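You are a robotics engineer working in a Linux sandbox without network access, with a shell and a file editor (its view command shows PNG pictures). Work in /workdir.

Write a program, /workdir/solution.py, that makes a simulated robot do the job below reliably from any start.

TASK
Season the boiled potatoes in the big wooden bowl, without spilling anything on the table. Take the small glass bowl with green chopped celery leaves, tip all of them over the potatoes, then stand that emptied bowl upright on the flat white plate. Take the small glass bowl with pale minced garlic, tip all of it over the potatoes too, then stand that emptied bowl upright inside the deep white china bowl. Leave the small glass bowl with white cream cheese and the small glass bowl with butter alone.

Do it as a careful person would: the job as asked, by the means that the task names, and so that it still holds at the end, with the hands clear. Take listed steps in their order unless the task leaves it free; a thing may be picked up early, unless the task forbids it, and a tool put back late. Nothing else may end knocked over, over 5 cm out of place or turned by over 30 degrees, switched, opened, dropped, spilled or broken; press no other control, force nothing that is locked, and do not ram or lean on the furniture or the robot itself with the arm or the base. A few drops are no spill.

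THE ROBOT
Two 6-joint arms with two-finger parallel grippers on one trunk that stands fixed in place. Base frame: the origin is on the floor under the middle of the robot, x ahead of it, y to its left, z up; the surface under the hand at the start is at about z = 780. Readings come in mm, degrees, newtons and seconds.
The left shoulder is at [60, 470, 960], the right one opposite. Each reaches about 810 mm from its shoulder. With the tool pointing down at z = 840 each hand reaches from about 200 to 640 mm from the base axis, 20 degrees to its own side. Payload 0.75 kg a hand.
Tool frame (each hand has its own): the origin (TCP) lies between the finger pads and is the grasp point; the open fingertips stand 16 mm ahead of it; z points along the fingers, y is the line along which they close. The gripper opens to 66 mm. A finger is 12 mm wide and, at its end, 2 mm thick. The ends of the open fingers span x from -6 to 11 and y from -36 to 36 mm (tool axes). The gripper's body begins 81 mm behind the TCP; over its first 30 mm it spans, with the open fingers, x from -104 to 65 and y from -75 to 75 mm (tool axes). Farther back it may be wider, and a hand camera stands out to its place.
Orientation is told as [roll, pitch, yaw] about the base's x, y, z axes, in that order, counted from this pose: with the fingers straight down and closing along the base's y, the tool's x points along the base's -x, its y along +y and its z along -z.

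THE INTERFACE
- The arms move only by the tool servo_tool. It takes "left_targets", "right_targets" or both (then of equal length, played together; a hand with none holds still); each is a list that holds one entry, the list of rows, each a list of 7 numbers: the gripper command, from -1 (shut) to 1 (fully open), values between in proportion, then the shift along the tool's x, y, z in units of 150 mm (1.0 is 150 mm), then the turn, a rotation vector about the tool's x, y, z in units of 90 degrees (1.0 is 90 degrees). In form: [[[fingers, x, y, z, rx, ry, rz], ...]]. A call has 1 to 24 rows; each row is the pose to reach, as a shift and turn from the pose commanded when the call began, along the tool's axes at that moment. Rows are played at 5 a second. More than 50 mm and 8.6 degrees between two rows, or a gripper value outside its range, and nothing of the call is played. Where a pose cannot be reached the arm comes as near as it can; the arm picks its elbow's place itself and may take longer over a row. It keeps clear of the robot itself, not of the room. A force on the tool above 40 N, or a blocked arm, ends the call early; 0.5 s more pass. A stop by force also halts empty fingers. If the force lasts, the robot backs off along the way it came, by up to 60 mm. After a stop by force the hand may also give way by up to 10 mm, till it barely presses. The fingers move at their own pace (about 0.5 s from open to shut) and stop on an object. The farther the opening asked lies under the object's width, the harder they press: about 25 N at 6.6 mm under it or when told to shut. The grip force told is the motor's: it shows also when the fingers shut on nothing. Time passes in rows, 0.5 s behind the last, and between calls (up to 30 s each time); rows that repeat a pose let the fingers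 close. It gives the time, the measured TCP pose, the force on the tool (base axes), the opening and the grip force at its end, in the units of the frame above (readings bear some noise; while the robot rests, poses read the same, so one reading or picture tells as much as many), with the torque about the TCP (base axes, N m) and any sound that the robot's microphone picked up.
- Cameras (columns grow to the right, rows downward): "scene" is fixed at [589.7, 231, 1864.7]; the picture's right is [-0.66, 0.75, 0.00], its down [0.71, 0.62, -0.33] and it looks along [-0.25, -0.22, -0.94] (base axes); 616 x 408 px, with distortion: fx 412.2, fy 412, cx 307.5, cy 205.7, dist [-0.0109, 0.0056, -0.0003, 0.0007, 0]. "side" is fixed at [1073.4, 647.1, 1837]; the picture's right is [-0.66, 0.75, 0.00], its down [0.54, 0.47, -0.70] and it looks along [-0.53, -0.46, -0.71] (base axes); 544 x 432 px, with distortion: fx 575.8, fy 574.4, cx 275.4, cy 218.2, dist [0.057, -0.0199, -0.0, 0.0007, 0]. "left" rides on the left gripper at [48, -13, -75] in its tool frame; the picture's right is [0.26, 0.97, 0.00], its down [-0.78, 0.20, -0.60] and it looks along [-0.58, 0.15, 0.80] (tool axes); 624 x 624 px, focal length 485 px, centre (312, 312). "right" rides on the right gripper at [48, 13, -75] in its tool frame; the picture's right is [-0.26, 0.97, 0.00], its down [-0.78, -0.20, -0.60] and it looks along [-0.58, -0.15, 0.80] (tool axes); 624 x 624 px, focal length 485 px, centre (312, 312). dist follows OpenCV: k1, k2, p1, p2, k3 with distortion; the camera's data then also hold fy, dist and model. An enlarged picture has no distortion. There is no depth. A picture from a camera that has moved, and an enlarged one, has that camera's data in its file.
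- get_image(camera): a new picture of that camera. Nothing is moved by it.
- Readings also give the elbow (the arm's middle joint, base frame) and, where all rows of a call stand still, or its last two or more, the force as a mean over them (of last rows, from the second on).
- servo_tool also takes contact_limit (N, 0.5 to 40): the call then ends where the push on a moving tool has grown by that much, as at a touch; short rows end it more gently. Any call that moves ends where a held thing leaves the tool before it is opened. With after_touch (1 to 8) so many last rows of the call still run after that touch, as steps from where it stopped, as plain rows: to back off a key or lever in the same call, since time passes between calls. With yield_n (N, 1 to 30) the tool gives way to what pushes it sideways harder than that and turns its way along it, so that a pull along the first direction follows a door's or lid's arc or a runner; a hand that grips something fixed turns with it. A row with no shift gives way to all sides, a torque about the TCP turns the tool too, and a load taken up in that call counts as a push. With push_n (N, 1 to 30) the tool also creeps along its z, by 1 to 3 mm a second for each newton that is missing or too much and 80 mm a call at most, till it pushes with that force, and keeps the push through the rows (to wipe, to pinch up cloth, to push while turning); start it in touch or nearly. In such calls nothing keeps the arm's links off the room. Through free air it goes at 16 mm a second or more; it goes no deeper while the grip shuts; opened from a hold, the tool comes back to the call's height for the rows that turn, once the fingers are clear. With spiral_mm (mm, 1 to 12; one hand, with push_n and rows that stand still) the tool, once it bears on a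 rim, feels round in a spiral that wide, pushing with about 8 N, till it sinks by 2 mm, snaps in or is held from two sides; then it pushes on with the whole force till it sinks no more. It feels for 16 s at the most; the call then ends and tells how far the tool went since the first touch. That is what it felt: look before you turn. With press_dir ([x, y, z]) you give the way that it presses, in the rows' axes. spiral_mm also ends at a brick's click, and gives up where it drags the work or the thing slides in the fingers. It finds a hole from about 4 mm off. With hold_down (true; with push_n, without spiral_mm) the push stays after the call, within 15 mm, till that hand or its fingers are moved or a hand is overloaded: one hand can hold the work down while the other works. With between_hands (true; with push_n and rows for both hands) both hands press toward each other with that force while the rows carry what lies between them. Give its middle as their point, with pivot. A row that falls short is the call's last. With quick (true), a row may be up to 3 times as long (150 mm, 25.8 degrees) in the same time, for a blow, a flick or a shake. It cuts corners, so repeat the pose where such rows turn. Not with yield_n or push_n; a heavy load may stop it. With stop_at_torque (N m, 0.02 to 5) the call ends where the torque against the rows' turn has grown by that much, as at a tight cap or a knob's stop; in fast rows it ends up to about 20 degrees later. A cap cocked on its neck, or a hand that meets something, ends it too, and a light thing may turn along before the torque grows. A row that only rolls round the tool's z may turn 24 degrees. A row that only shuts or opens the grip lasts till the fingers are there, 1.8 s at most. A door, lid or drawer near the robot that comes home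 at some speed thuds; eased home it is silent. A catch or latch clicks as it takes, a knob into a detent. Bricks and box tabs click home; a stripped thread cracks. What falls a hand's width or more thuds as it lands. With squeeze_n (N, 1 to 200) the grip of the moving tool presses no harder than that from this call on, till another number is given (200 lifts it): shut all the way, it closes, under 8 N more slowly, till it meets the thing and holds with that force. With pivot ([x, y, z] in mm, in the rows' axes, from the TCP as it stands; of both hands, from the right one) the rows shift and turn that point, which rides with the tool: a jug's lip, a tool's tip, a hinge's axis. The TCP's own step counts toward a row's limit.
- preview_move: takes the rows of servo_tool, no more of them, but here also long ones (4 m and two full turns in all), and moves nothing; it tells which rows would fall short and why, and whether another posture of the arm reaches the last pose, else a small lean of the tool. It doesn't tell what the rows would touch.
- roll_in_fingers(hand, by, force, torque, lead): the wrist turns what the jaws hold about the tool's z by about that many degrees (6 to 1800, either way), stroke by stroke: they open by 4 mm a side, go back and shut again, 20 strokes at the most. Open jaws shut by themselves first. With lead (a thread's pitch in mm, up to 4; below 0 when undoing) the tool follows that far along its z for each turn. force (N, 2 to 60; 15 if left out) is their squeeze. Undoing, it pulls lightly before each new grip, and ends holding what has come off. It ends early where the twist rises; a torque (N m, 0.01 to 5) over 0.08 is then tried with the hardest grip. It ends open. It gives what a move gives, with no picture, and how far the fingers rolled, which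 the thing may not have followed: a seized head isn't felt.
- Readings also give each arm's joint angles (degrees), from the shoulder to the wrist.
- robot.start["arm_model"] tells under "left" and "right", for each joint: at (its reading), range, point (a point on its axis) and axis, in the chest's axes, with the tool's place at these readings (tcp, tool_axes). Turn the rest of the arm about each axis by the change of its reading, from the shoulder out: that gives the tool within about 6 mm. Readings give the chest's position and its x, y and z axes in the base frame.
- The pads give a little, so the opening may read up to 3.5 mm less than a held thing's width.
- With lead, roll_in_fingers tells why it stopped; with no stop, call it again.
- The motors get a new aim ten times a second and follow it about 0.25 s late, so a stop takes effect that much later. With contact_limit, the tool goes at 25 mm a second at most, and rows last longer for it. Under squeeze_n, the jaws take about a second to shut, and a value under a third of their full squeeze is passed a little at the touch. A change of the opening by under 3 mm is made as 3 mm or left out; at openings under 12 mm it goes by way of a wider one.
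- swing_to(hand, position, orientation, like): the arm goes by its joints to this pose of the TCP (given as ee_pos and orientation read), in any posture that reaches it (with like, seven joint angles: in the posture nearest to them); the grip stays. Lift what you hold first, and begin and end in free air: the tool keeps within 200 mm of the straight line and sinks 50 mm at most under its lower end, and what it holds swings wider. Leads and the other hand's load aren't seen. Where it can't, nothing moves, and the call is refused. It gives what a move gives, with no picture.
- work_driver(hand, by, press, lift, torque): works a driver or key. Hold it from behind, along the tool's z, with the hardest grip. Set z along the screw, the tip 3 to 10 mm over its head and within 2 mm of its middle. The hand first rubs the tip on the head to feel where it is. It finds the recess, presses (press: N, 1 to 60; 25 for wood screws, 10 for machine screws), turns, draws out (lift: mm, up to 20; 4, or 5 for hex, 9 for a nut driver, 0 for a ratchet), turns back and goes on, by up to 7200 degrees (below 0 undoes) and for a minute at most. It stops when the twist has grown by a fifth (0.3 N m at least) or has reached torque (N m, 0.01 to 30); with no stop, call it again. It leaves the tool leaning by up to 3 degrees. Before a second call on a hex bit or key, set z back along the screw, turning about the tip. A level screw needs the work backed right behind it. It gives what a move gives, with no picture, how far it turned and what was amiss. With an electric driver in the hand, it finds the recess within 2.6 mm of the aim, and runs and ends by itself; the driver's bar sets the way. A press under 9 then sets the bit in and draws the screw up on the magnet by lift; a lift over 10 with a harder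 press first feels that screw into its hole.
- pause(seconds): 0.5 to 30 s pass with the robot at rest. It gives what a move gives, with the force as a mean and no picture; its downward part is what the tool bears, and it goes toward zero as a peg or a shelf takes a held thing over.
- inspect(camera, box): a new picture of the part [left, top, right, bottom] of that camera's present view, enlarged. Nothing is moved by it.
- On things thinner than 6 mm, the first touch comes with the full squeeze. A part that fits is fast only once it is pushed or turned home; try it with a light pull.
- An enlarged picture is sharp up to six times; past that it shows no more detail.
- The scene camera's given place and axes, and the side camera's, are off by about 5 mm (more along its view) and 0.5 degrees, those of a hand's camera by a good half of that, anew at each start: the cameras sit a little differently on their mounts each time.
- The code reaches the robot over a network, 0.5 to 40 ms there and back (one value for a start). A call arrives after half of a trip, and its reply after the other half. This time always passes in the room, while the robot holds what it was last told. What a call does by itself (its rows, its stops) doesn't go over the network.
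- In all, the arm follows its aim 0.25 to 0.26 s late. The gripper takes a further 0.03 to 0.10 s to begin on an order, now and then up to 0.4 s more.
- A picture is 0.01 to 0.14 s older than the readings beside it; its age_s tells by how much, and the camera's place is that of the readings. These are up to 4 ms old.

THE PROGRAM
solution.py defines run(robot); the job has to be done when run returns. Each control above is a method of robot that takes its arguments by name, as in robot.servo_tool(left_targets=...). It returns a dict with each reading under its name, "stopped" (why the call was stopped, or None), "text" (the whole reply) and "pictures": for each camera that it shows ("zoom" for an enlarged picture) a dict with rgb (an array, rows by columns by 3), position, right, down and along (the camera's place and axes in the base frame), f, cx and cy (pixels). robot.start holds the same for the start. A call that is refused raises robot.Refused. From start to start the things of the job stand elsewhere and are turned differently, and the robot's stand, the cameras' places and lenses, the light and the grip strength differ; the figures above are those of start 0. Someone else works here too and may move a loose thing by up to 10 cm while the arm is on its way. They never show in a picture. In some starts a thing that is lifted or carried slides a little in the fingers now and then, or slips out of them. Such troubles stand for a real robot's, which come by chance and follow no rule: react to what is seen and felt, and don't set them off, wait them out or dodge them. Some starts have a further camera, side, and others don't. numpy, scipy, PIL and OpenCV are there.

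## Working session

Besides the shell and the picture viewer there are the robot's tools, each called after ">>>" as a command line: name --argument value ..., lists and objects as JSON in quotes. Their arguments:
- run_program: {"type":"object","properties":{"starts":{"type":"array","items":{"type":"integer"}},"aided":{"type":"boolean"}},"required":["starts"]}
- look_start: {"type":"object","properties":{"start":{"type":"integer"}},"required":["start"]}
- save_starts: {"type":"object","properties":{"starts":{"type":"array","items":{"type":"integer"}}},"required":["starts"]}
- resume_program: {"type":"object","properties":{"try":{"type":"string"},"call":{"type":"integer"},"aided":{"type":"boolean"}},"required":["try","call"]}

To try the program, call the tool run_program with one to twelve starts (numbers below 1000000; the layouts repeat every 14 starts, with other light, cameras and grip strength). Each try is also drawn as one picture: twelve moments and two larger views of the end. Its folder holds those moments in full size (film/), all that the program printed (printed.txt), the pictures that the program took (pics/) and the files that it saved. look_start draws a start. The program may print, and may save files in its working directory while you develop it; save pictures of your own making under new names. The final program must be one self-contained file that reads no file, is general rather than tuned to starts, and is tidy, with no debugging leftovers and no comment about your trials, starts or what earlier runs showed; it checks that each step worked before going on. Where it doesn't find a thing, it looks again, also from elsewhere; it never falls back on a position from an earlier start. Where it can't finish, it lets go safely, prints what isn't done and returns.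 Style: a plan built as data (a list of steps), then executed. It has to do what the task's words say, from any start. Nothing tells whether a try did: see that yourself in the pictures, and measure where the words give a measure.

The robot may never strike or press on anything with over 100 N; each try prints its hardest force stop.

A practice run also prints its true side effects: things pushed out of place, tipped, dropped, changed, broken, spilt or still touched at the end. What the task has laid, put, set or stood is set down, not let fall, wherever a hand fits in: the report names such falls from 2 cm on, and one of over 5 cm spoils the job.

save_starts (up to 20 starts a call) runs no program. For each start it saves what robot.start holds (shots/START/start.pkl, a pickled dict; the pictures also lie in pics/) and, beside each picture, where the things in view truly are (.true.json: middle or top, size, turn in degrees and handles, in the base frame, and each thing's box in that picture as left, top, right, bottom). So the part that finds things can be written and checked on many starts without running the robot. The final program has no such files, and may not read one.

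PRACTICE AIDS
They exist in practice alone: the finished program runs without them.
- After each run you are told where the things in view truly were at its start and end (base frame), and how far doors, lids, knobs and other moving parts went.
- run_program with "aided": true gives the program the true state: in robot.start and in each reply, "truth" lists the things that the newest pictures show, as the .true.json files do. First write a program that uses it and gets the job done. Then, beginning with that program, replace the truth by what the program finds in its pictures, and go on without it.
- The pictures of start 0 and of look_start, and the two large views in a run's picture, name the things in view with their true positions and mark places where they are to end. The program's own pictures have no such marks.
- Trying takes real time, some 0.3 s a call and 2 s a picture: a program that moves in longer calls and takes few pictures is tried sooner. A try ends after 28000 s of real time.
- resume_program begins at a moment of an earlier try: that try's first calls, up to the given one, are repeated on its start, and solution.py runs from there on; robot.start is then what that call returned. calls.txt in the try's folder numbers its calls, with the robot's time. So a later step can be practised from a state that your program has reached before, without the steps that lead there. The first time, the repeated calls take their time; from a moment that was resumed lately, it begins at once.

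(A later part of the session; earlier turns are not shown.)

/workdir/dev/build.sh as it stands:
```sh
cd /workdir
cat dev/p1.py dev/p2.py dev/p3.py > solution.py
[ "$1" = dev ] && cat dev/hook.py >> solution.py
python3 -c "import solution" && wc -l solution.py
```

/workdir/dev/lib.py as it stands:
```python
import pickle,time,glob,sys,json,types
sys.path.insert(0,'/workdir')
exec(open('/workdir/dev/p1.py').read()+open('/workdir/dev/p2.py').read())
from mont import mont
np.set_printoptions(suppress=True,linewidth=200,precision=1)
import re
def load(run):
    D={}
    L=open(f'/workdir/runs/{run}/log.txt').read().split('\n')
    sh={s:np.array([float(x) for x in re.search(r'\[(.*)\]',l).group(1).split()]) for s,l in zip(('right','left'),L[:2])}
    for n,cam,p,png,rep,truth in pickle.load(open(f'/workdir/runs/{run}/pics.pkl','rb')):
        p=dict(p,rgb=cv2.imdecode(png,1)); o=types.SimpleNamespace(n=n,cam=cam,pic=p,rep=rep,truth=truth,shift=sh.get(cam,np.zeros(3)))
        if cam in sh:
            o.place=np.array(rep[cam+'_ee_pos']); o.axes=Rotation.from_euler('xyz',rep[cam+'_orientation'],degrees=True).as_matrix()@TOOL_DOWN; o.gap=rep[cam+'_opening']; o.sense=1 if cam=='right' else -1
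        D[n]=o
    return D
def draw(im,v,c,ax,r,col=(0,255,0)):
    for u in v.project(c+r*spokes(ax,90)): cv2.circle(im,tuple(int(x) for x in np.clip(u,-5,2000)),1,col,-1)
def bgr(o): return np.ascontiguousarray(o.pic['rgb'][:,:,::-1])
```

>>> run_program --starts '[148,151,153,154,156,160,163,164,165,166,168,171]' --aided true

```text
start 148: the program ran to its end; ended at 177 s after 123 calls; force stops 0; side effects: none; picture: runs/121_start148/film.png
truly, at the start (base frame, mm): small glass bowl middle [600.0, -180.0, 801.0], turned -90.0 degrees; wooden bowl middle [580.0, 50.0, 822.0], turned -90.0 degrees; side plate middle [445.0, -190.0, 790.0], turned -90.0 degrees; small glass bowl middle [593.0, 293.0, 801.0], turned -13.0 degrees; serving dish middle [410.0, 364.0, 814.0], turned 73.0 degrees; serving spoon middle [484.0, 46.0, 845.0], turned -134.0 degrees; potato piece middle [507.0, 61.0, 798.0], turned -89.0 degrees; potato piece middle [521.0, 75.0, 795.0], turned -89.0 degrees; potato piece middle [531.0, 48.0, 815.0], turned -97.0 degrees; potato piece middle [537.0, -9.0, 800.0], turned -90.0 degrees; potato piece middle [523.0, 31.0, 798.0], turned -93.0 degrees; potato piece middle [570.0, 95.0, 814.0], turned -86.0 degrees; potato piece middle [554.0, -25.0, 801.0], turned -92.0 degrees; potato piece middle [559.0, 10.0, 814.0], turned -89.0 degrees; potato piece middle [552.0, 74.0, 797.0], turned -91.0 degrees; potato piece middle [544.0, 12.0, 794.0], turned -98.0 degrees
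truly, at the end (base frame, mm): small glass bowl middle [447.0, -193.0, 807.0], turned -84.0 degrees; wooden bowl middle [580.0, 50.0, 822.0], turned -90.0 degrees; side plate middle [445.0, -190.0, 790.0], turned -90.0 degrees; small glass bowl middle [406.0, 358.0, 809.0], turned -30.0 degrees; serving dish middle [404.0, 365.0, 814.0], turned 74.0 degrees; dish cloth middle [651.0, -651.0, 769.0], its own corners [[484.0, -523.0, 769.0], [521.0, -807.0, 769.0], [809.0, -775.0, 769.0], [771.0, -490.0, 770.0]], 100% lying open; teaspoon middle [670.0, 750.0, 787.0], turned -78.0 degrees
Both bowls are emptied over the potatoes and stand in their places.

start 151: the program ran to its end; ended at 201 s after 138 calls; force stops 0; side effects: none; picture: runs/121_start151/film.png
truly, at the start (base frame, mm): small glass bowl middle [600.0, -180.0, 801.0], turned -90.0 degrees; wooden bowl middle [580.0, 50.0, 822.0], turned -90.0 degrees; side plate middle [445.0, -190.0, 790.0], turned -90.0 degrees; small glass bowl middle [590.0, 359.0, 801.0], turned -176.0 degrees; serving dish middle [428.0, 317.0, 814.0], turned -56.0 degrees; serving spoon middle [484.0, 46.0, 845.0], turned -134.0 degrees; potato piece middle [507.0, 61.0, 798.0], turned -89.0 degrees; potato piece middle [537.0, -9.0, 800.0], turned -90.0 degrees; potato piece middle [523.0, 31.0, 798.0], turned -93.0 degrees; potato piece middle [531.0, 48.0, 815.0], turned -97.0 degrees; potato piece middle [521.0, 75.0, 795.0], turned -89.0 degrees; potato piece middle [554.0, -25.0, 801.0], turned -92.0 degrees; potato piece middle [559.0, 10.0, 814.0], turned -89.0 degrees; potato piece middle [544.0, 12.0, 794.0], turned -98.0 degrees; potato piece middle [570.0, 95.0, 814.0],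 turned -86.0 degrees; potato piece middle [532.0, 55.0, 796.0], turned -92.0 degrees
truly, at the end (base frame, mm): small glass bowl middle [446.0, -193.0, 807.0], turned -79.0 degrees; wooden bowl middle [580.0, 50.0, 822.0], turned -90.0 degrees; side plate middle [445.0, -190.0, 790.0], turned -90.0 degrees; small glass bowl middle [448.0, 238.0, 809.0], turned 162.0 degrees; serving dish middle [440.0, 241.0, 814.0], turned -57.0 degrees; dish cloth middle [651.0, -651.0, 769.0], its own corners [[484.0, -523.0, 769.0], [521.0, -807.0, 769.0], [809.0, -775.0, 769.0], [771.0, -490.0, 770.0]], 100% lying open; teaspoon middle [670.0, 750.0, 787.0], turned -78.0 degrees
Trouble: the china bowl has been moved.
Both bowls are emptied over the potatoes and stand in their places.

start 153: the program ran to its end; ended at 175 s after 125 calls; force stops 0; side effects: none; picture: runs/121_start153/film.png
truly, at the start (base frame, mm): small glass bowl middle [600.0, -180.0, 801.0], turned -90.0 degrees; wooden bowl middle [580.0, 50.0, 822.0], turned -90.0 degrees; side plate middle [425.0, -238.0, 790.0], turned -100.0 degrees; small glass bowl middle [590.0, 264.0, 801.0], turned -170.0 degrees; serving dish middle [426.0, 400.0, 814.0], turned -78.0 degrees; serving spoon middle [484.0, 46.0, 845.0], turned -134.0 degrees; potato piece middle [507.0, 61.0, 798.0], turned -89.0 degrees; potato piece middle [531.0, 47.0, 815.0], turned -97.0 degrees; potato piece middle [521.0, 75.0, 795.0], turned -89.0 degrees; potato piece middle [523.0, 30.0, 798.0], turned -93.0 degrees; potato piece middle [570.0, 95.0, 814.0], turned -86.0 degrees; potato piece middle [552.0, 74.0, 797.0], turned -91.0 degrees; potato piece middle [563.0, 50.0, 811.0], turned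 -85.0 degrees; potato piece middle [537.0, -10.0, 800.0], turned -90.0 degrees; potato piece middle [559.0, 10.0, 814.0], turned -89.0 degrees; potato piece middle [548.0, 28.0, 794.0], turned -89.0 degrees
truly, at the end (base frame, mm): small glass bowl middle [427.0, -242.0, 807.0], turned -75.0 degrees; wooden bowl middle [580.0, 50.0, 822.0], turned -90.0 degrees; side plate middle [425.0, -238.0, 790.0], turned -100.0 degrees; small glass bowl middle [424.0, 399.0, 809.0], turned 173.0 degrees; serving dish middle [420.0, 403.0, 814.0], turned -78.0 degrees; dish cloth middle [651.0, -651.0, 769.0], its own corners [[484.0, -523.0, 769.0], [521.0, -808.0, 769.0], [809.0, -775.0, 769.0], [771.0, -490.0, 770.0]], 100% lying open; teaspoon middle [670.0, 750.0, 787.0], turned -78.0 degrees
Both bowls are emptied over the potatoes and stand in their places.

start 154: the program ran to its end; ended at 177 s after 124 calls; force stops 0; side effects: none; picture: runs/121_start154/film.png
truly, at the start (base frame, mm): small glass bowl middle [550.0, -230.0, 801.0], turned -90.0 degrees; wooden bowl middle [530.0, 0.0, 822.0], turned -90.0 degrees; side plate middle [388.0, -296.0, 790.0], turned 93.0 degrees; small glass bowl middle [541.0, 316.0, 801.0], turned -7.0 degrees; serving dish middle [371.0, 265.0, 814.0], turned 61.0 degrees; serving spoon middle [434.0, -4.0, 845.0], turned -134.0 degrees; potato piece middle [457.0, 11.0, 798.0], turned -89.0 degrees; potato piece middle [481.0, -3.0, 815.0], turned -97.0 degrees; potato piece middle [520.0, 45.0, 814.0], turned -86.0 degrees; potato piece middle [502.0, 24.0, 797.0], turned -91.0 degrees; potato piece middle [472.0, -20.0, 798.0], turned -93.0 degrees; potato piece middle [513.0, 0.0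, 811.0], turned -85.0 degrees; potato piece middle [528.0, 42.0, 796.0], turned -89.0 degrees; potato piece middle [551.0, 69.0, 803.0], turned -92.0 degrees; potato piece middle [487.0, -60.0, 800.0], turned -90.0 degrees; potato piece middle [534.0, 22.0, 809.0], turned -97.0 degrees
truly, at the end (base frame, mm): small glass bowl middle [384.0, -287.0, 807.0], turned -65.0 degrees; wooden bowl middle [530.0, 0.0, 822.0], turned -90.0 degrees; side plate middle [388.0, -296.0, 790.0], turned 93.0 degrees; small glass bowl middle [376.0, 264.0, 809.0], turned -31.0 degrees; serving dish middle [369.0, 269.0, 814.0], turned 64.0 degrees; teaspoon middle [620.0, 700.0, 787.0], turned -78.0 degrees; dish cloth middle [601.0, -701.0, 769.0], its own corners [[434.0, -573.0, 769.0], [471.0, -858.0, 769.0], [759.0, -825.0, 769.0], [721.0, -540.0, 770.0]], 100% lying open
truly, parts that move: kitchen scale tare button slides from 0 (shut) to 2 (open) mm: -0 at the start, -0 to -0 on the way, -0 at the end
Both bowls are emptied over the potatoes and stand in their places.

start 156: the program ran to its end; ended at 178 s after 121 calls; force stops 0; side effects: none; picture: runs/121_start156/film.png
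truly, at the start (base frame, mm): small glass bowl middle [550.0, -230.0, 801.0], turned -90.0 degrees; wooden bowl middle [530.0, 0.0, 822.0], turned -90.0 degrees; side plate middle [372.0, -261.0, 790.0], turned -89.0 degrees; small glass bowl middle [543.0, 277.0, 801.0], turned -84.0 degrees; serving dish middle [358.0, 255.0, 814.0], turned 161.0 degrees; serving spoon middle [434.0, -4.0, 845.0], turned -134.0 degrees; potato piece middle [457.0, 11.0, 798.0], turned -89.0 degrees; potato piece middle [481.0, -2.0, 815.0], turned -97.0 degrees; potato piece middle [487.0, -59.0, 800.0], turned -90.0 degrees; potato piece middle [471.0, 25.0, 795.0], turned -89.0 degrees; potato piece middle [473.0, -19.0, 798.0], turned -93.0 degrees; potato piece middle [509.0, -40.0, 814.0], turned -89.0 degrees; potato piece middle [504.0, -75.0, 801.0], turned -92.0 degrees; potato piece middle [520.0, 45.0, 814.0], turned -86.0 degrees; potato piece middle [482.0, 5.0, 796.0], turned -92.0 degrees; potato piece middle [494.0, -38.0, 794.0], turned -98.0 degrees
truly, at the end (base frame, mm): small glass bowl middle [380.0, -263.0, 807.0], turned -65.0 degrees; wooden bowl middle [530.0, 0.0, 822.0], turned -90.0 degrees; side plate middle [372.0, -261.0, 790.0], turned -90.0 degrees; small glass bowl middle [365.0, 249.0, 809.0], turned -120.0 degrees; serving dish middle [359.0, 255.0, 814.0], turned 162.0 degrees; dish cloth middle [601.0, -701.0, 769.0], its own corners [[434.0, -573.0, 769.0], [471.0, -857.0, 769.0], [759.0, -825.0, 769.0], [721.0, -540.0, 770.0]], 100% lying open; teaspoon middle [620.0, 700.0, 787.0], turned -78.0 degrees
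truly, parts that move: kitchen scale tare button slides from 0 (shut) to 2 (open) mm: -0 at the start, -0 to -0 on the way, -0 at the end
Both bowls are emptied over the potatoes and stand in their places.

start 160: the program ran to its end; ended at 177 s after 124 calls; force stops 0; side effects: none; picture: runs/121_start160/film.png
truly, at the start (base frame, mm): small glass bowl middle [550.0, -180.0, 801.0], turned -90.0 degrees; wooden bowl middle [530.0, 50.0, 822.0], turned -90.0 degrees; side plate middle [395.0, -190.0, 790.0], turned -90.0 degrees; small glass bowl middle [534.0, 372.0, 801.0], turned -26.0 degrees; serving dish middle [361.0, 325.0, 814.0], turned -64.0 degrees; serving spoon middle [434.0, 46.0, 845.0], turned -134.0 degrees; potato piece middle [457.0, 61.0, 798.0], turned -89.0 degrees; potato piece middle [471.0, 75.0, 795.0], turned -89.0 degrees; potato piece middle [481.0, 48.0, 815.0], turned -97.0 degrees; potato piece middle [487.0, -9.0, 800.0], turned -90.0 degrees; potato piece middle [520.0, 95.0, 814.0], turned -86.0 degrees; potato piece middle [473.0, 31.0, 798.0], turned -93.0 degrees; potato piece middle [504.0, -25.0, 801.0], turned -92.0 degrees; potato piece middle [509.0, 10.0, 814.0], turned -89.0 degrees; potato piece middle [502.0, 74.0, 797.0], turned -91.0 degrees; potato piece middle [513.0, 50.0, 811.0], turned -85.0 degrees
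truly, at the end (base frame, mm): small glass bowl middle [394.0, -193.0, 807.0], turned -67.0 degrees; wooden bowl middle [530.0, 50.0, 822.0], turned -90.0 degrees; side plate middle [395.0, -190.0, 790.0], turned -90.0 degrees; small glass bowl middle [362.0, 323.0, 809.0], turned -61.0 degrees; serving dish middle [357.0, 329.0, 814.0], turned -62.0 degrees; dish cloth middle [601.0, -651.0, 769.0], its own corners [[434.0, -523.0, 769.0], [471.0, -807.0, 769.0], [759.0, -775.0, 769.0], [721.0, -490.0, 770.0]], 100% lying open; teaspoon middle [620.0, 750.0, 787.0], turned -78.0 degrees
truly, parts that move: kitchen scale tare button slides from 0 (shut) to 2 (open) mm: -0 at the start, -0 to -0 on the way, -0 at the end
Both bowls are emptied over the potatoes and stand in their places.

start 163: the program ran to its end; ended at 178 s after 123 calls; force stops 0; side effects: none; picture: runs/121_start163/film.png
truly, at the start (base frame, mm): small glass bowl middle [550.0, -230.0, 801.0], turned -90.0 degrees; wooden bowl middle [530.0, 0.0, 822.0], turned -90.0 degrees; side plate middle [395.0, -240.0, 790.0], turned -90.0 degrees; small glass bowl middle [530.0, 257.0, 801.0], turned 130.0 degrees; serving dish middle [380.0, 240.0, 814.0], turned -90.0 degrees; serving spoon middle [434.0, -4.0, 845.0], turned -134.0 degrees; potato piece middle [481.0, -3.0, 815.0], turned -97.0 degrees; potato piece middle [457.0, 11.0, 798.0], turned -89.0 degrees; potato piece middle [487.0, -60.0, 800.0], turned -90.0 degrees; potato piece middle [472.0, -20.0, 798.0], turned -93.0 degrees; potato piece middle [509.0, -40.0, 814.0], turned -89.0 degrees; potato piece middle [504.0, -75.0, 801.0], turned -92.0 degrees; potato piece middle [494.0, -38.0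, 794.0], turned -98.0 degrees; potato piece middle [471.0, 25.0, 795.0], turned -89.0 degrees; potato piece middle [498.0, -22.0, 794.0], turned -89.0 degrees; potato piece middle [531.0, -61.0, 814.0], turned -83.0 degrees
truly, at the end (base frame, mm): small glass bowl middle [393.0, -239.0, 807.0], turned -59.0 degrees; wooden bowl middle [530.0, 0.0, 822.0], turned -90.0 degrees; side plate middle [395.0, -240.0, 790.0], turned -90.0 degrees; small glass bowl middle [381.0, 239.0, 809.0], turned 121.0 degrees; serving dish middle [376.0, 245.0, 814.0], turned -90.0 degrees; dish cloth middle [601.0, -701.0, 769.0], its own corners [[434.0, -573.0, 769.0], [471.0, -858.0, 769.0], [759.0, -825.0, 769.0], [721.0, -540.0, 770.0]], 100% lying open; teaspoon middle [620.0, 700.0, 787.0], turned -78.0 degrees
truly, parts that move: salt spout flap turns from 0 (shut) to 55 (open) degrees: -0 at the start, -0 to -0 on the way, -0 at the end
Both bowls are emptied over the potatoes and stand in their places.

start 164: the program ran to its end; ended at 173 s after 123 calls; force stops 0; side effects: none; picture: runs/121_start164/film.png
truly, at the start (base frame, mm): small glass bowl middle [600.0, -230.0, 801.0], turned -90.0 degrees; wooden bowl middle [580.0, 0.0, 822.0], turned -90.0 degrees; side plate middle [426.0, -287.0, 790.0], turned -102.0 degrees; small glass bowl middle [584.0, 313.0, 801.0], turned 74.0 degrees; serving dish middle [417.0, 321.0, 814.0], turned 1.0 degrees; serving spoon middle [484.0, -4.0, 845.0], turned -134.0 degrees; potato piece middle [507.0, 11.0, 798.0], turned -89.0 degrees; potato piece middle [521.0, 25.0, 795.0], turned -89.0 degrees; potato piece middle [531.0, -2.0, 815.0], turned -97.0 degrees; potato piece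 middle [523.0, -19.0, 798.0], turned -93.0 degrees; potato piece middle [532.0, 5.0, 796.0], turned -92.0 degrees; potato piece middle [570.0, 45.0, 814.0], turned -86.0 degrees; potato piece middle [552.0, 24.0, 797.0], turned -91.0 degrees; potato piece middle [563.0, 0.0, 811.0], turned -85.0 degrees; potato piece middle [548.0, -21.0, 794.0], turned -89.0 degrees; potato piece middle [559.0, -40.0, 814.0], turned -89.0 degrees
truly, at the end (base frame, mm): small glass bowl middle [425.0, -286.0, 807.0], turned -70.0 degrees; wooden bowl middle [580.0, 0.0, 822.0], turned -90.0 degrees; side plate middle [426.0, -287.0, 790.0], turned -102.0 degrees; small glass bowl middle [423.0, 319.0, 809.0], turned 75.0 degrees; serving dish middle [415.0, 323.0, 814.0], turned 3.0 degrees; teaspoon middle [670.0, 700.0, 787.0], turned -78.0 degrees; dish cloth middle [651.0, -701.0, 769.0], its own corners [[484.0, -573.0, 769.0], [521.0, -857.0, 769.0], [809.0, -825.0, 769.0], [771.0, -540.0, 770.0]], 100% lying open
truly, parts that move: kitchen scale tare button slides from 0 (shut) to 2 (open) mm: -0 at the start, -0 to -0 on the way, -0 at the end
Both bowls are emptied over the potatoes and stand in their places.

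start 165: the program ran to its end; ended at 176 s after 125 calls; force stops 0; side effects: none; picture: runs/121_start165/film.png
truly, at the start (base frame, mm): small glass bowl middle [600.0, -180.0, 801.0], turned -90.0 degrees; wooden bowl middle [580.0, 50.0, 822.0], turned -90.0 degrees; side plate middle [445.0, -190.0, 790.0], turned -90.0 degrees; small glass bowl middle [590.0, 359.0, 801.0], turned -176.0 degrees; serving dish middle [428.0, 317.0, 814.0], turned -56.0 degrees; serving spoon middle [484.0, 46.0, 845.0], turned -134.0 degrees; potato piece middle [507.0, 61.0, 798.0], turned -89.0 degrees; dish cloth middle [651.0, -651.0, 769.0], its own corners [[484.0, -523.0, 769.0], [521.0, -807.0, 769.0], [809.0, -775.0, 769.0], [771.0, -490.0, 770.0]], 100% lying open; potato piece middle [521.0, 75.0, 795.0], turned -89.0 degrees; potato piece middle [531.0, 48.0, 815.0], turned -97.0 degrees
truly, at the end (base frame, mm): small glass bowl middle [448.0, -196.0, 807.0], turned -78.0 degrees; wooden bowl middle [580.0, 50.0, 822.0], turned -90.0 degrees; side plate middle [445.0, -190.0, 790.0], turned -90.0 degrees; small glass bowl middle [434.0, 314.0, 809.0], turned 170.0 degrees; serving dish middle [427.0, 318.0, 814.0], turned -55.0 degrees; dish cloth middle [651.0, -651.0, 769.0], its own corners [[484.0, -523.0, 769.0], [521.0, -807.0, 769.0], [809.0, -775.0, 769.0], [771.0, -490.0, 770.0]], 100% lying open
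Both bowls are emptied over the potatoes and stand in their places.

start 166: the program ran to its end; ended at 182 s after 124 calls; force stops 0; side effects: none; picture: runs/121_start166/film.png
truly, at the start (base frame, mm): small glass bowl middle [550.0, -230.0, 801.0], turned -90.0 degrees; wooden bowl middle [530.0, 0.0, 822.0], turned -90.0 degrees; side plate middle [395.0, -240.0, 790.0], turned -90.0 degrees; small glass bowl middle [540.0, 230.0, 801.0], turned -90.0 degrees; serving dish middle [402.0, 280.0, 814.0], turned -88.0 degrees; serving spoon middle [434.0, -4.0, 845.0], turned -134.0 degrees; potato piece middle [457.0, 11.0, 798.0], turned -89.0 degrees; potato piece middle [481.0, -2.0, 815.0], turned -97.0 degrees; potato piece middle [487.0, -59.0, 800.0], turned -90.0 degrees; potato piece middle [473.0, -19.0, 798.0], turned -93.0 degrees; potato piece middle [509.0, -40.0, 814.0], turned -89.0 degrees; potato piece middle [504.0, -75.0, 801.0], turned -92.0 degrees; potato piece middle [494.0, -38.0, 794.0], turned -98.0 degrees; potato piece middle [482.0, 5.0, 796.0], turned -92.0 degrees; potato piece middle [471.0, 25.0, 795.0], turned -89.0 degrees; potato piece middle [498.0, -21.0, 794.0], turned -89.0 degrees
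truly, at the end (base frame, mm): small glass bowl middle [394.0, -243.0, 807.0], turned -65.0 degrees; wooden bowl middle [530.0, 0.0, 822.0], turned -90.0 degrees; side plate middle [395.0, -240.0, 790.0], turned -90.0 degrees; small glass bowl middle [399.0, 290.0, 809.0], turned -73.0 degrees; serving dish middle [395.0, 290.0, 814.0], turned -87.0 degrees; dish cloth middle [601.0, -701.0, 769.0], its own corners [[434.0, -573.0, 769.0], [471.0, -857.0, 769.0], [759.0, -825.0, 769.0], [721.0, -540.0, 770.0]], 100% lying open; teaspoon middle [620.0, 700.0, 787.0], turned -78.0 degrees
truly, parts that move: kitchen scale tare button slides from 0 (shut) to 2 (open) mm: -0 at the start, -0 to -0 on the way, -0 at the end; salt spout flap turns from 0 (shut) to 55 (open) degrees: -0 at the start, -0 to -0 on the way, -0 at the end
Both bowls are emptied over the potatoes and stand in their places.

start 168: the program ran to its end; ended at 204 s after 138 calls; force stops 0; side effects: none; picture: runs/121_start168/film.png
truly, at the start (base frame, mm): small glass bowl middle [550.0, -230.0, 801.0], turned -90.0 degrees; wooden bowl middle [530.0, 0.0, 822.0], turned -90.0 degrees; side plate middle [388.0, -296.0, 790.0], turned 93.0 degrees; small glass bowl middle [541.0, 316.0, 801.0], turned -7.0 degrees; serving dish middle [371.0, 265.0, 814.0], turned 61.0 degrees; serving spoon middle [434.0, -4.0, 845.0], turned -134.0 degrees; potato piece middle [457.0, 11.0, 798.0], turned -89.0 degrees; potato piece middle [481.0, -3.0, 815.0], turned -97.0 degrees; potato piece middle [471.0, 25.0, 795.0], turned -89.0 degrees; potato piece middle [472.0, -20.0, 798.0], turned -93.0 degrees; potato piece middle [520.0, 45.0, 814.0], turned -86.0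 degrees; potato piece middle [502.0, 24.0, 797.0], turned -91.0 degrees; potato piece middle [513.0, 0.0, 811.0], turned -85.0 degrees; potato piece middle [487.0, -60.0, 800.0], turned -90.0 degrees; potato piece middle [509.0, -40.0, 814.0], turned -89.0 degrees; potato piece middle [498.0, -22.0, 794.0], turned -89.0 degrees
truly, at the end (base frame, mm): small glass bowl middle [385.0, -289.0, 807.0], turned -62.0 degrees; wooden bowl middle [530.0, 0.0, 822.0], turned -90.0 degrees; side plate middle [388.0, -296.0, 790.0], turned 93.0 degrees; small glass bowl middle [385.0, 199.0, 809.0], turned -26.0 degrees; serving dish middle [380.0, 204.0, 814.0], turned 62.0 degrees; teaspoon middle [620.0, 700.0, 787.0], turned -78.0 degrees; dish cloth middle [601.0, -701.0, 769.0], its own corners [[434.0, -573.0, 769.0], [471.0, -858.0, 769.0], [759.0, -825.0, 769.0], [721.0, -540.0, 770.0]], 100% lying open
Trouble: the china bowl has been moved.
Both bowls are emptied over the potatoes and stand in their places.

start 171: the program ran to its end; ended at 180 s after 123 calls; force stops 0; side effects: none; picture: runs/121_start171/film.png
truly, at the start (base frame, mm): small glass bowl middle [550.0, -230.0, 801.0], turned -90.0 degrees; wooden bowl middle [530.0, 0.0, 822.0], turned -90.0 degrees; side plate middle [395.0, -240.0, 790.0], turned -90.0 degrees; small glass bowl middle [545.0, 264.0, 801.0], turned 3.0 degrees; serving dish middle [366.0, 296.0, 814.0], turned -111.0 degrees; serving spoon middle [434.0, -4.0, 845.0], turned -134.0 degrees; potato piece middle [457.0, 11.0, 798.0], turned -89.0 degrees; potato piece middle [471.0, 25.0, 795.0], turned -89.0 degrees; potato piece middle [481.0, -3.0, 815.0], turned -97.0 degrees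; potato piece middle [520.0, 45.0, 814.0], turned -86.0 degrees; potato piece middle [487.0, -60.0, 800.0], turned -90.0 degrees; potato piece middle [472.0, -20.0, 798.0], turned -93.0 degrees; potato piece middle [509.0, -40.0, 814.0], turned -89.0 degrees; potato piece middle [504.0, -75.0, 801.0], turned -92.0 degrees; potato piece middle [482.0, 5.0, 796.0], turned -92.0 degrees; potato piece middle [502.0, 24.0, 797.0], turned -91.0 degrees
truly, at the end (base frame, mm): small glass bowl middle [401.0, -241.0, 807.0], turned -70.0 degrees; wooden bowl middle [530.0, 0.0, 822.0], turned -90.0 degrees; side plate middle [395.0, -240.0, 790.0], turned -90.0 degrees; small glass bowl middle [367.0, 304.0, 809.0], turned -2.0 degrees; serving dish middle [361.0, 304.0, 814.0], turned -109.0 degrees; dish cloth middle [601.0, -701.0, 769.0], its own corners [[434.0, -573.0, 769.0], [471.0, -858.0, 769.0], [759.0, -825.0, 769.0], [721.0, -540.0, 770.0]], 100% lying open; teaspoon middle [620.0, 700.0, 787.0], turned -78.0 degrees
truly, parts that move: kitchen scale tare button slides from 0 (shut) to 2 (open) mm: -0 at the start, -0 to -0 on the way, -0 at the end; salt spout flap turns from 0 (shut) to 55 (open) degrees: -0 at the start, -0 to -0 on the way, -0 at the end
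Both bowls are emptied over the potatoes and stand in their places.
```

```bash
cd /workdir && for r in 121_start151 121_start168; do echo $r; grep -n "PIC\|==\|!!" runs/$r/log.txt | awk '/take the garlic/{f=1} f' | sed 's/woode[^ ]* //; s/plate[^ ]* //' | cut -c1-150 | head -42; done
```

```text
121_start151
115:== take take the garlic bowl
117:  #61 PIC get_image scene glass[446,-193,807]/0 glass[590,359,801]/0 servi[428,317,814]/0
122:  #62 PIC get_image scene glass[446,-193,807]/0 glass[590,359,801]/0 servi[428,317,814]/0
123:  #63 PIC inspect scene glass[446,-193,807]/0 glass[590,359,801]/0 servi[428,317,814]/0
125:  #64 PIC inspect scene glass[446,-193,807]/0 glass[590,359,801]/0 servi[428,317,814]/0
130:  #67 PIC get_image left glass[446,-193,807]/0 glass[590,359,801]/0 servi[428,317,814]/0
135:  #69 PIC get_image scene glass[446,-193,807]/0 glass[590,359,801]/0 servi[446,239,814]/0
139:!! Setback('the china bowl has been moved')
140:== recover 
144:== take take the garlic bowl
146:  #75 PIC get_image scene glass[446,-193,807]/0 glass[590,359,801]/0 servi[446,239,814]/0
151:  #76 PIC get_image scene glass[446,-193,807]/0 glass[590,359,801]/0 servi[446,239,814]/0
152:  #77 PIC inspect scene glass[446,-193,807]/0 glass[590,359,801]/0 servi[446,239,814]/0
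157:  #80 PIC get_image left glass[446,-193,807]/0 glass[590,359,801]/0 servi[446,239,814]/0
162:  #82 PIC get_image scene glass[446,-193,807]/0 glass[590,359,801]/0 servi[446,239,814]/0
167:  #84 PIC get_image scene glass[446,-193,807]/0 glass[590,359,801]/0 servi[446,239,814]/0
172:  #86 PIC get_image scene glass[446,-193,807]/0 glass[590,359,801]/0 servi[446,239,814]/0
176:  #87 PIC get_image left glass[446,-193,807]/0 glass[590,359,801]/0 servi[446,239,814]/0
181:  #90 PIC get_image left glass[446,-193,807]/0 glass[590,359,801]/0 servi[446,239,814]/0
188:== tip tip the garlic over the potatoes
190:  #96 PIC get_image left glass[446,-193,807]/0 glass[528,85,944]/0 servi[446,239,814]/0
193:  #97 PIC get_image scene glass[446,-193,807]/0 glass[528,85,944]/0 servi[446,239,814]/0
198:== stand stand the garlic bowl in the china bowl
201:  #105 PIC get_image left glass[446,-193,807]/0 glass[454,252,917]/29 servi[446,239,814]/0
204:  #106 PIC get_image left glass[446,-193,807]/0 glass[454,252,917]/29 servi[446,239,814]/0
208:  #108 PIC get_image scene glass[446,-193,807]/0 glass[447,235,886]/7 servi[446,239,814]/0
212:  #109 PIC get_image left glass[446,-193,807]/0 glass[447,234,886]/7 servi[446,239,814]/0
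217:  #111 PIC get_image scene glass[446,-193,807]/0 glass[451,234,873]/7 servi[446,239,814]/0
221:  #112 PIC get_image left glass[446,-193,807]/0 glass[451,234,873]/7 servi[446,239,814]/0
226:  #114 PIC get_image left glass[446,-193,807]/0 glass[453,234,854]/6 servi[446,239,814]/0
231:  #116 PIC get_image left glass[446,-193,807]/0 glass[452,237,834]/7 servi[446,239,814]/0
248:  #130 PIC get_image left glass[446,-193,807]/0 glass[448,238,809]/0 servi[440,241,814]/0
254:== check see that the celery bowl is still on the plate
256:  #133 PIC get_image scene glass[446,-193,807]/0 glass[448,238,809]/0 servi[440,241,814]/0
258:  #134 PIC get_image scene glass[446,-193,807]/0 glass[448,238,809]/0 servi[440,241,814]/0
259:  #135 PIC inspect scene glass[446,-193,807]/0 glass[448,238,809]/0 servi[440,241,814]/0
261:== check see that the garlic bowl is still in the china bowl
262:  #136 PIC get_image scene glass[446,-193,807]/0 glass[448,238,809]/0 servi[440,241,814]/0
264:  #137 PIC get_image scene glass[446,-193,807]/0 glass[448,238,809]/0 servi[440,241,814]/0
265:  #138 PIC inspect scene glass[446,-193,807]/0 glass[448,238,809]/0 servi[440,241,814]/0
267:== clear_hands 
121_start168
114:== take take the garlic bowl
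116:  #61 PIC get_image scene glass[385,-289,807]/0 glass[541,316,801]/0 servi[371,265,814]/0
121:  #62 PIC get_image scene glass[385,-289,807]/0 glass[541,316,801]/0 servi[371,265,814]/0
122:  #63 PIC inspect scene glass[385,-289,807]/0 glass[541,316,801]/0 servi[371,265,814]/0
127:  #66 PIC get_image left glass[385,-289,807]/0 glass[541,316,801]/0 servi[371,265,814]/0
132:  #68 PIC get_image scene glass[385,-289,807]/0 glass[541,316,801]/0 servi[384,200,814]/0
136:!! Setback('the china bowl has been moved')
137:== recover 
141:== take take the garlic bowl
143:  #74 PIC get_image scene glass[385,-289,807]/0 glass[541,316,801]/0 servi[384,200,814]/0
148:  #75 PIC get_image scene glass[385,-289,807]/0 glass[541,316,801]/0 servi[384,200,814]/0
149:  #76 PIC inspect scene glass[385,-289,807]/0 glass[541,316,801]/0 servi[384,200,814]/0
154:  #79 PIC get_image left glass[385,-289,807]/0 glass[541,316,801]/0 servi[384,200,814]/0
159:  #81 PIC get_image scene glass[385,-289,807]/0 glass[541,316,801]/0 servi[384,200,814]/0
164:  #83 PIC get_image scene glass[385,-289,807]/0 glass[541,316,801]/0 servi[384,200,814]/0
169:  #85 PIC get_image scene glass[385,-289,807]/0 glass[541,316,801]/0 servi[384,200,814]/0
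173:  #86 PIC get_image left glass[385,-289,807]/0 glass[541,316,801]/0 servi[384,200,814]/0
178:  #89 PIC get_image left glass[385,-289,807]/0 glass[541,316,801]/0 servi[384,200,814]/0
185:== tip tip the garlic over the potatoes
187:  #95 PIC get_image left glass[385,-289,807]/0 glass[477,47,942]/4 servi[384,200,814]/0
190:  #96 PIC get_image scene glass[385,-289,807]/0 glass[477,47,942]/4 servi[384,200,814]/0
195:== stand stand the garlic bowl in the china bowl
198:  #104 PIC get_image left glass[385,-289,807]/0 glass[390,213,922]/24 servi[384,200,814]/0
201:  #105 PIC get_image left glass[385,-289,807]/0 glass[390,213,922]/24 servi[384,200,814]/0
205:  #107 PIC get_image scene glass[385,-289,807]/0 glass[384,199,893]/7 servi[384,200,814]/0
209:  #108 PIC get_image left glass[385,-289,807]/0 glass[384,198,893]/7 servi[384,200,814]/0
214:  #110 PIC get_image scene glass[385,-289,807]/0 glass[390,196,882]/7 servi[384,200,814]/0
218:  #111 PIC get_image left glass[385,-289,807]/0 glass[391,196,881]/7 servi[384,200,814]/0
223:  #113 PIC get_image left glass[385,-289,807]/0 glass[388,199,863]/7 servi[384,200,814]/0
228:  #115 PIC get_image left glass[385,-289,807]/0 glass[386,198,841]/7 servi[384,200,814]/0
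246:  #130 PIC get_image left glass[385,-289,807]/0 glass[385,199,809]/0 servi[380,204,814]/0
252:== check see that the celery bowl is still on the plate
254:  #133 PIC get_image scene glass[385,-289,807]/0 glass[385,199,809]/0 servi[380,204,814]/0
256:  #134 PIC get_image scene glass[385,-289,807]/0 glass[385,199,809]/0 servi[380,204,814]/0
257:  #135 PIC inspect scene glass[385,-289,807]/0 glass[385,199,809]/0 servi[380,204,814]/0
259:== check see that the garlic bowl is still in the china bowl
260:  #136 PIC get_image scene glass[385,-289,807]/0 glass[385,199,809]/0 servi[380,204,814]/0
262:  #137 PIC get_image scene glass[385,-289,807]/0 glass[385,199,809]/0 servi[380,204,814]/0
263:  #138 PIC inspect scene glass[385,-289,807]/0 glass[385,199,809]/0 servi[380,204,814]/0
265:== clear_hands 
```

```bash
cd /workdir && cat dev/specks.py dev/stray.py dev/empty.py dev/ends.py
```

```text
exec(open('/workdir/dev/lib.py').read())
def pic(f):
    j=json.load(open(f[:-4]+'.json')); j['rgb']=cv2.imread(f)[:,:,::-1]
    return j
def green(I):
    t=np.log(cv2.GaussianBlur(I,(0,0),1.2)+6); y=t[...,1]-t[...,2]-np.maximum(t[...,0]-t[...,1],0)
    return y-cv2.GaussianBlur(y,(0,0),7)
ims=[]
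for run in sys.argv[1:]:
    F=sorted(glob.glob(f'/workdir/runs/{run}/pics/*_scene.png')); a,b=View(pic(F[1])),View(pic(F[-1]))
    sc,w=match_vessel(a,WOOD,np.array([480,20,WOOD.rim_z]),520)
    c=at_height(w,TABLE)+[70,-90,0]
    g,B,valid=b.plan(c,330,1.5); A=a.plan(c,330,1.5)[1]
    d=green(B)-np.maximum(cv2.dilate(green(A),np.ones((3,3))),0)
    wood=cv2.dilate(cv2.morphologyEx(colour_mask('brown',A,a.white).astype(np.uint8),cv2.MORPH_OPEN,np.ones((5,5))),np.ones((7,7)))>0
    ok=valid&~wood&(apart(g,w)>150)&(cv2.erode(B.mean(-1),np.ones((15,15)))>35)&(g[...,1]>w[1]-405)&(g[...,0]>w[0]-235)
    n,lab,st,ce=cv2.connectedComponentsWithStats(((d>0.07)&ok).astype(np.uint8))
    found=[]
    for i in range(1,n):
        x,y=ce[i].astype(int); s=d[lab==i].max()
        if st[i,4]>=4 and st[i,4]<70 and s>0.085:
            found.append(((g[y,x]-w)[:2].round().tolist(),round(float(s),2)))
            P=[np.pad(I,((20,20),(20,20),(0,0)))[y:y+40,x:x+40] for I in (A,B)]
            im=cv2.resize((255*(np.hstack(P)/255.)**0.8).astype(np.uint8)[:,:,::-1],None,fx=2.5,fy=2.5); cv2.putText(im,run.replace('start',''),(2,12),0,0.45,(0,0,255),1); ims.append(im)
    print(run,found)
if ims: cv2.imwrite('/workdir/tmp/a.png',mont(ims,6))
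exec(open('/workdir/dev/lib.py').read())
def pic(f):
    j=json.load(open(f[:-4]+'.json')); j['rgb']=cv2.imread(f)[:,:,::-1]
    return j
ims=[]
for run in sys.argv[1:]:
    F=sorted(glob.glob(f'/workdir/runs/{run}/pics/*_scene.png')); a,b=View(pic(F[1])),View(pic(F[-1]))
    sc,w=match_vessel(b,WOOD,np.array([480,20,WOOD.rim_z]),520)
    c=at_height(w,TABLE)+[-20,20,0]
    A,B=[v.plan(c,400,1.4)[1][130:-110].transpose(1,0,2)[::1] if 0 else v.plan(c,400,1.4)[1][:,110:-110] for v in (a,b)]
    A=A*B.mean((0,1))/A.mean((0,1))
    d=np.abs(cv2.GaussianBlur(np.sqrt(A+5)-np.sqrt(B+5),(0,0),1.5)-cv2.GaussianBlur(np.sqrt(A+5)-np.sqrt(B+5),(0,0),8)).max(-1)
    im=(255*(B/255.)**0.8).astype(np.uint8)[:,:,::-1].copy()
    e=cv2.dilate((d>0.55).astype(np.uint8),np.ones((9,9),np.uint8)); cs,_=cv2.findContours(e,cv2.RETR_EXTERNAL,cv2.CHAIN_APPROX_SIMPLE); cv2.drawContours(im,cs,-1,(255,0,255),1)
    cv2.putText(im,run[9:],(5,18),0,0.6,(0,0,255),2); ims.append(im)
cv2.imwrite('/workdir/tmp/a.png',mont(ims,6))
exec(open('/workdir/dev/lib.py').read())
ims=[]
for run in sys.argv[1:]:
    for side in ('right','left'):
        F=sorted(glob.glob(f'/workdir/runs/{run}/pics/*_{side}.png'))
        im=cv2.imread(F[-1])[20:380,130:490]
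        im=(255*(im/255.)**0.8).astype(np.uint8)
        im=cv2.resize(im,(320,320),interpolation=cv2.INTER_AREA)
        cv2.putText(im,run[9:]+side[0],(5,18),0,0.6,(0,0,255),2); ims.append(im)
cv2.imwrite('/workdir/tmp/b.png',mont(ims,6))
exec(open('/workdir/dev/lib.py').read())
ims=[]
for run in sys.argv[1:]:
    D=load(run); last={}
    for n,o in D.items():
        if o.cam in('left','right'):
            if o.gap>60 and last.get(o.cam,99)<15:
                v=View(o.pic,o.shift)
                c=o.place+o.axes@[-27,-6*o.sense,110]-12*UP
                u=v.project(c); u=np.clip(u,170,454).astype(int)
                im=bgr(o)[u[1]-170:u[1]+170,u[0]-170:u[0]+170].copy(); cv2.putText(im,run[9:]+' %d'%n,(5,18),0,0.55,(0,0,255),2); ims.append(im)
            last[o.cam]=o.gap
cv2.imwrite('/workdir/tmp/a.png',mont([cv2.resize(i,(240,240),interpolation=cv2.INTER_AREA) for i in ims],8))
```

```bash
cd /workdir && sh dev/build.sh && cp solution.py dev/final_122.py && grep -c "_log\|_F2\|truth" solution.py; tail -5 solution.py
```

```text
1182 solution.py
0
            break
        attempt(robot, job.recover)
    undone = [step.words for step in PLAN if job.due(step)]
    undone += [f"get the last bits out of the {glass.name}" for glass, bowl in job.bowls.items() if bowl.leftovers]
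    print(f"Not done: {'; '.join(undone)}." if undone else "Both bowls are emptied over the potatoes and stand in their places.")
```

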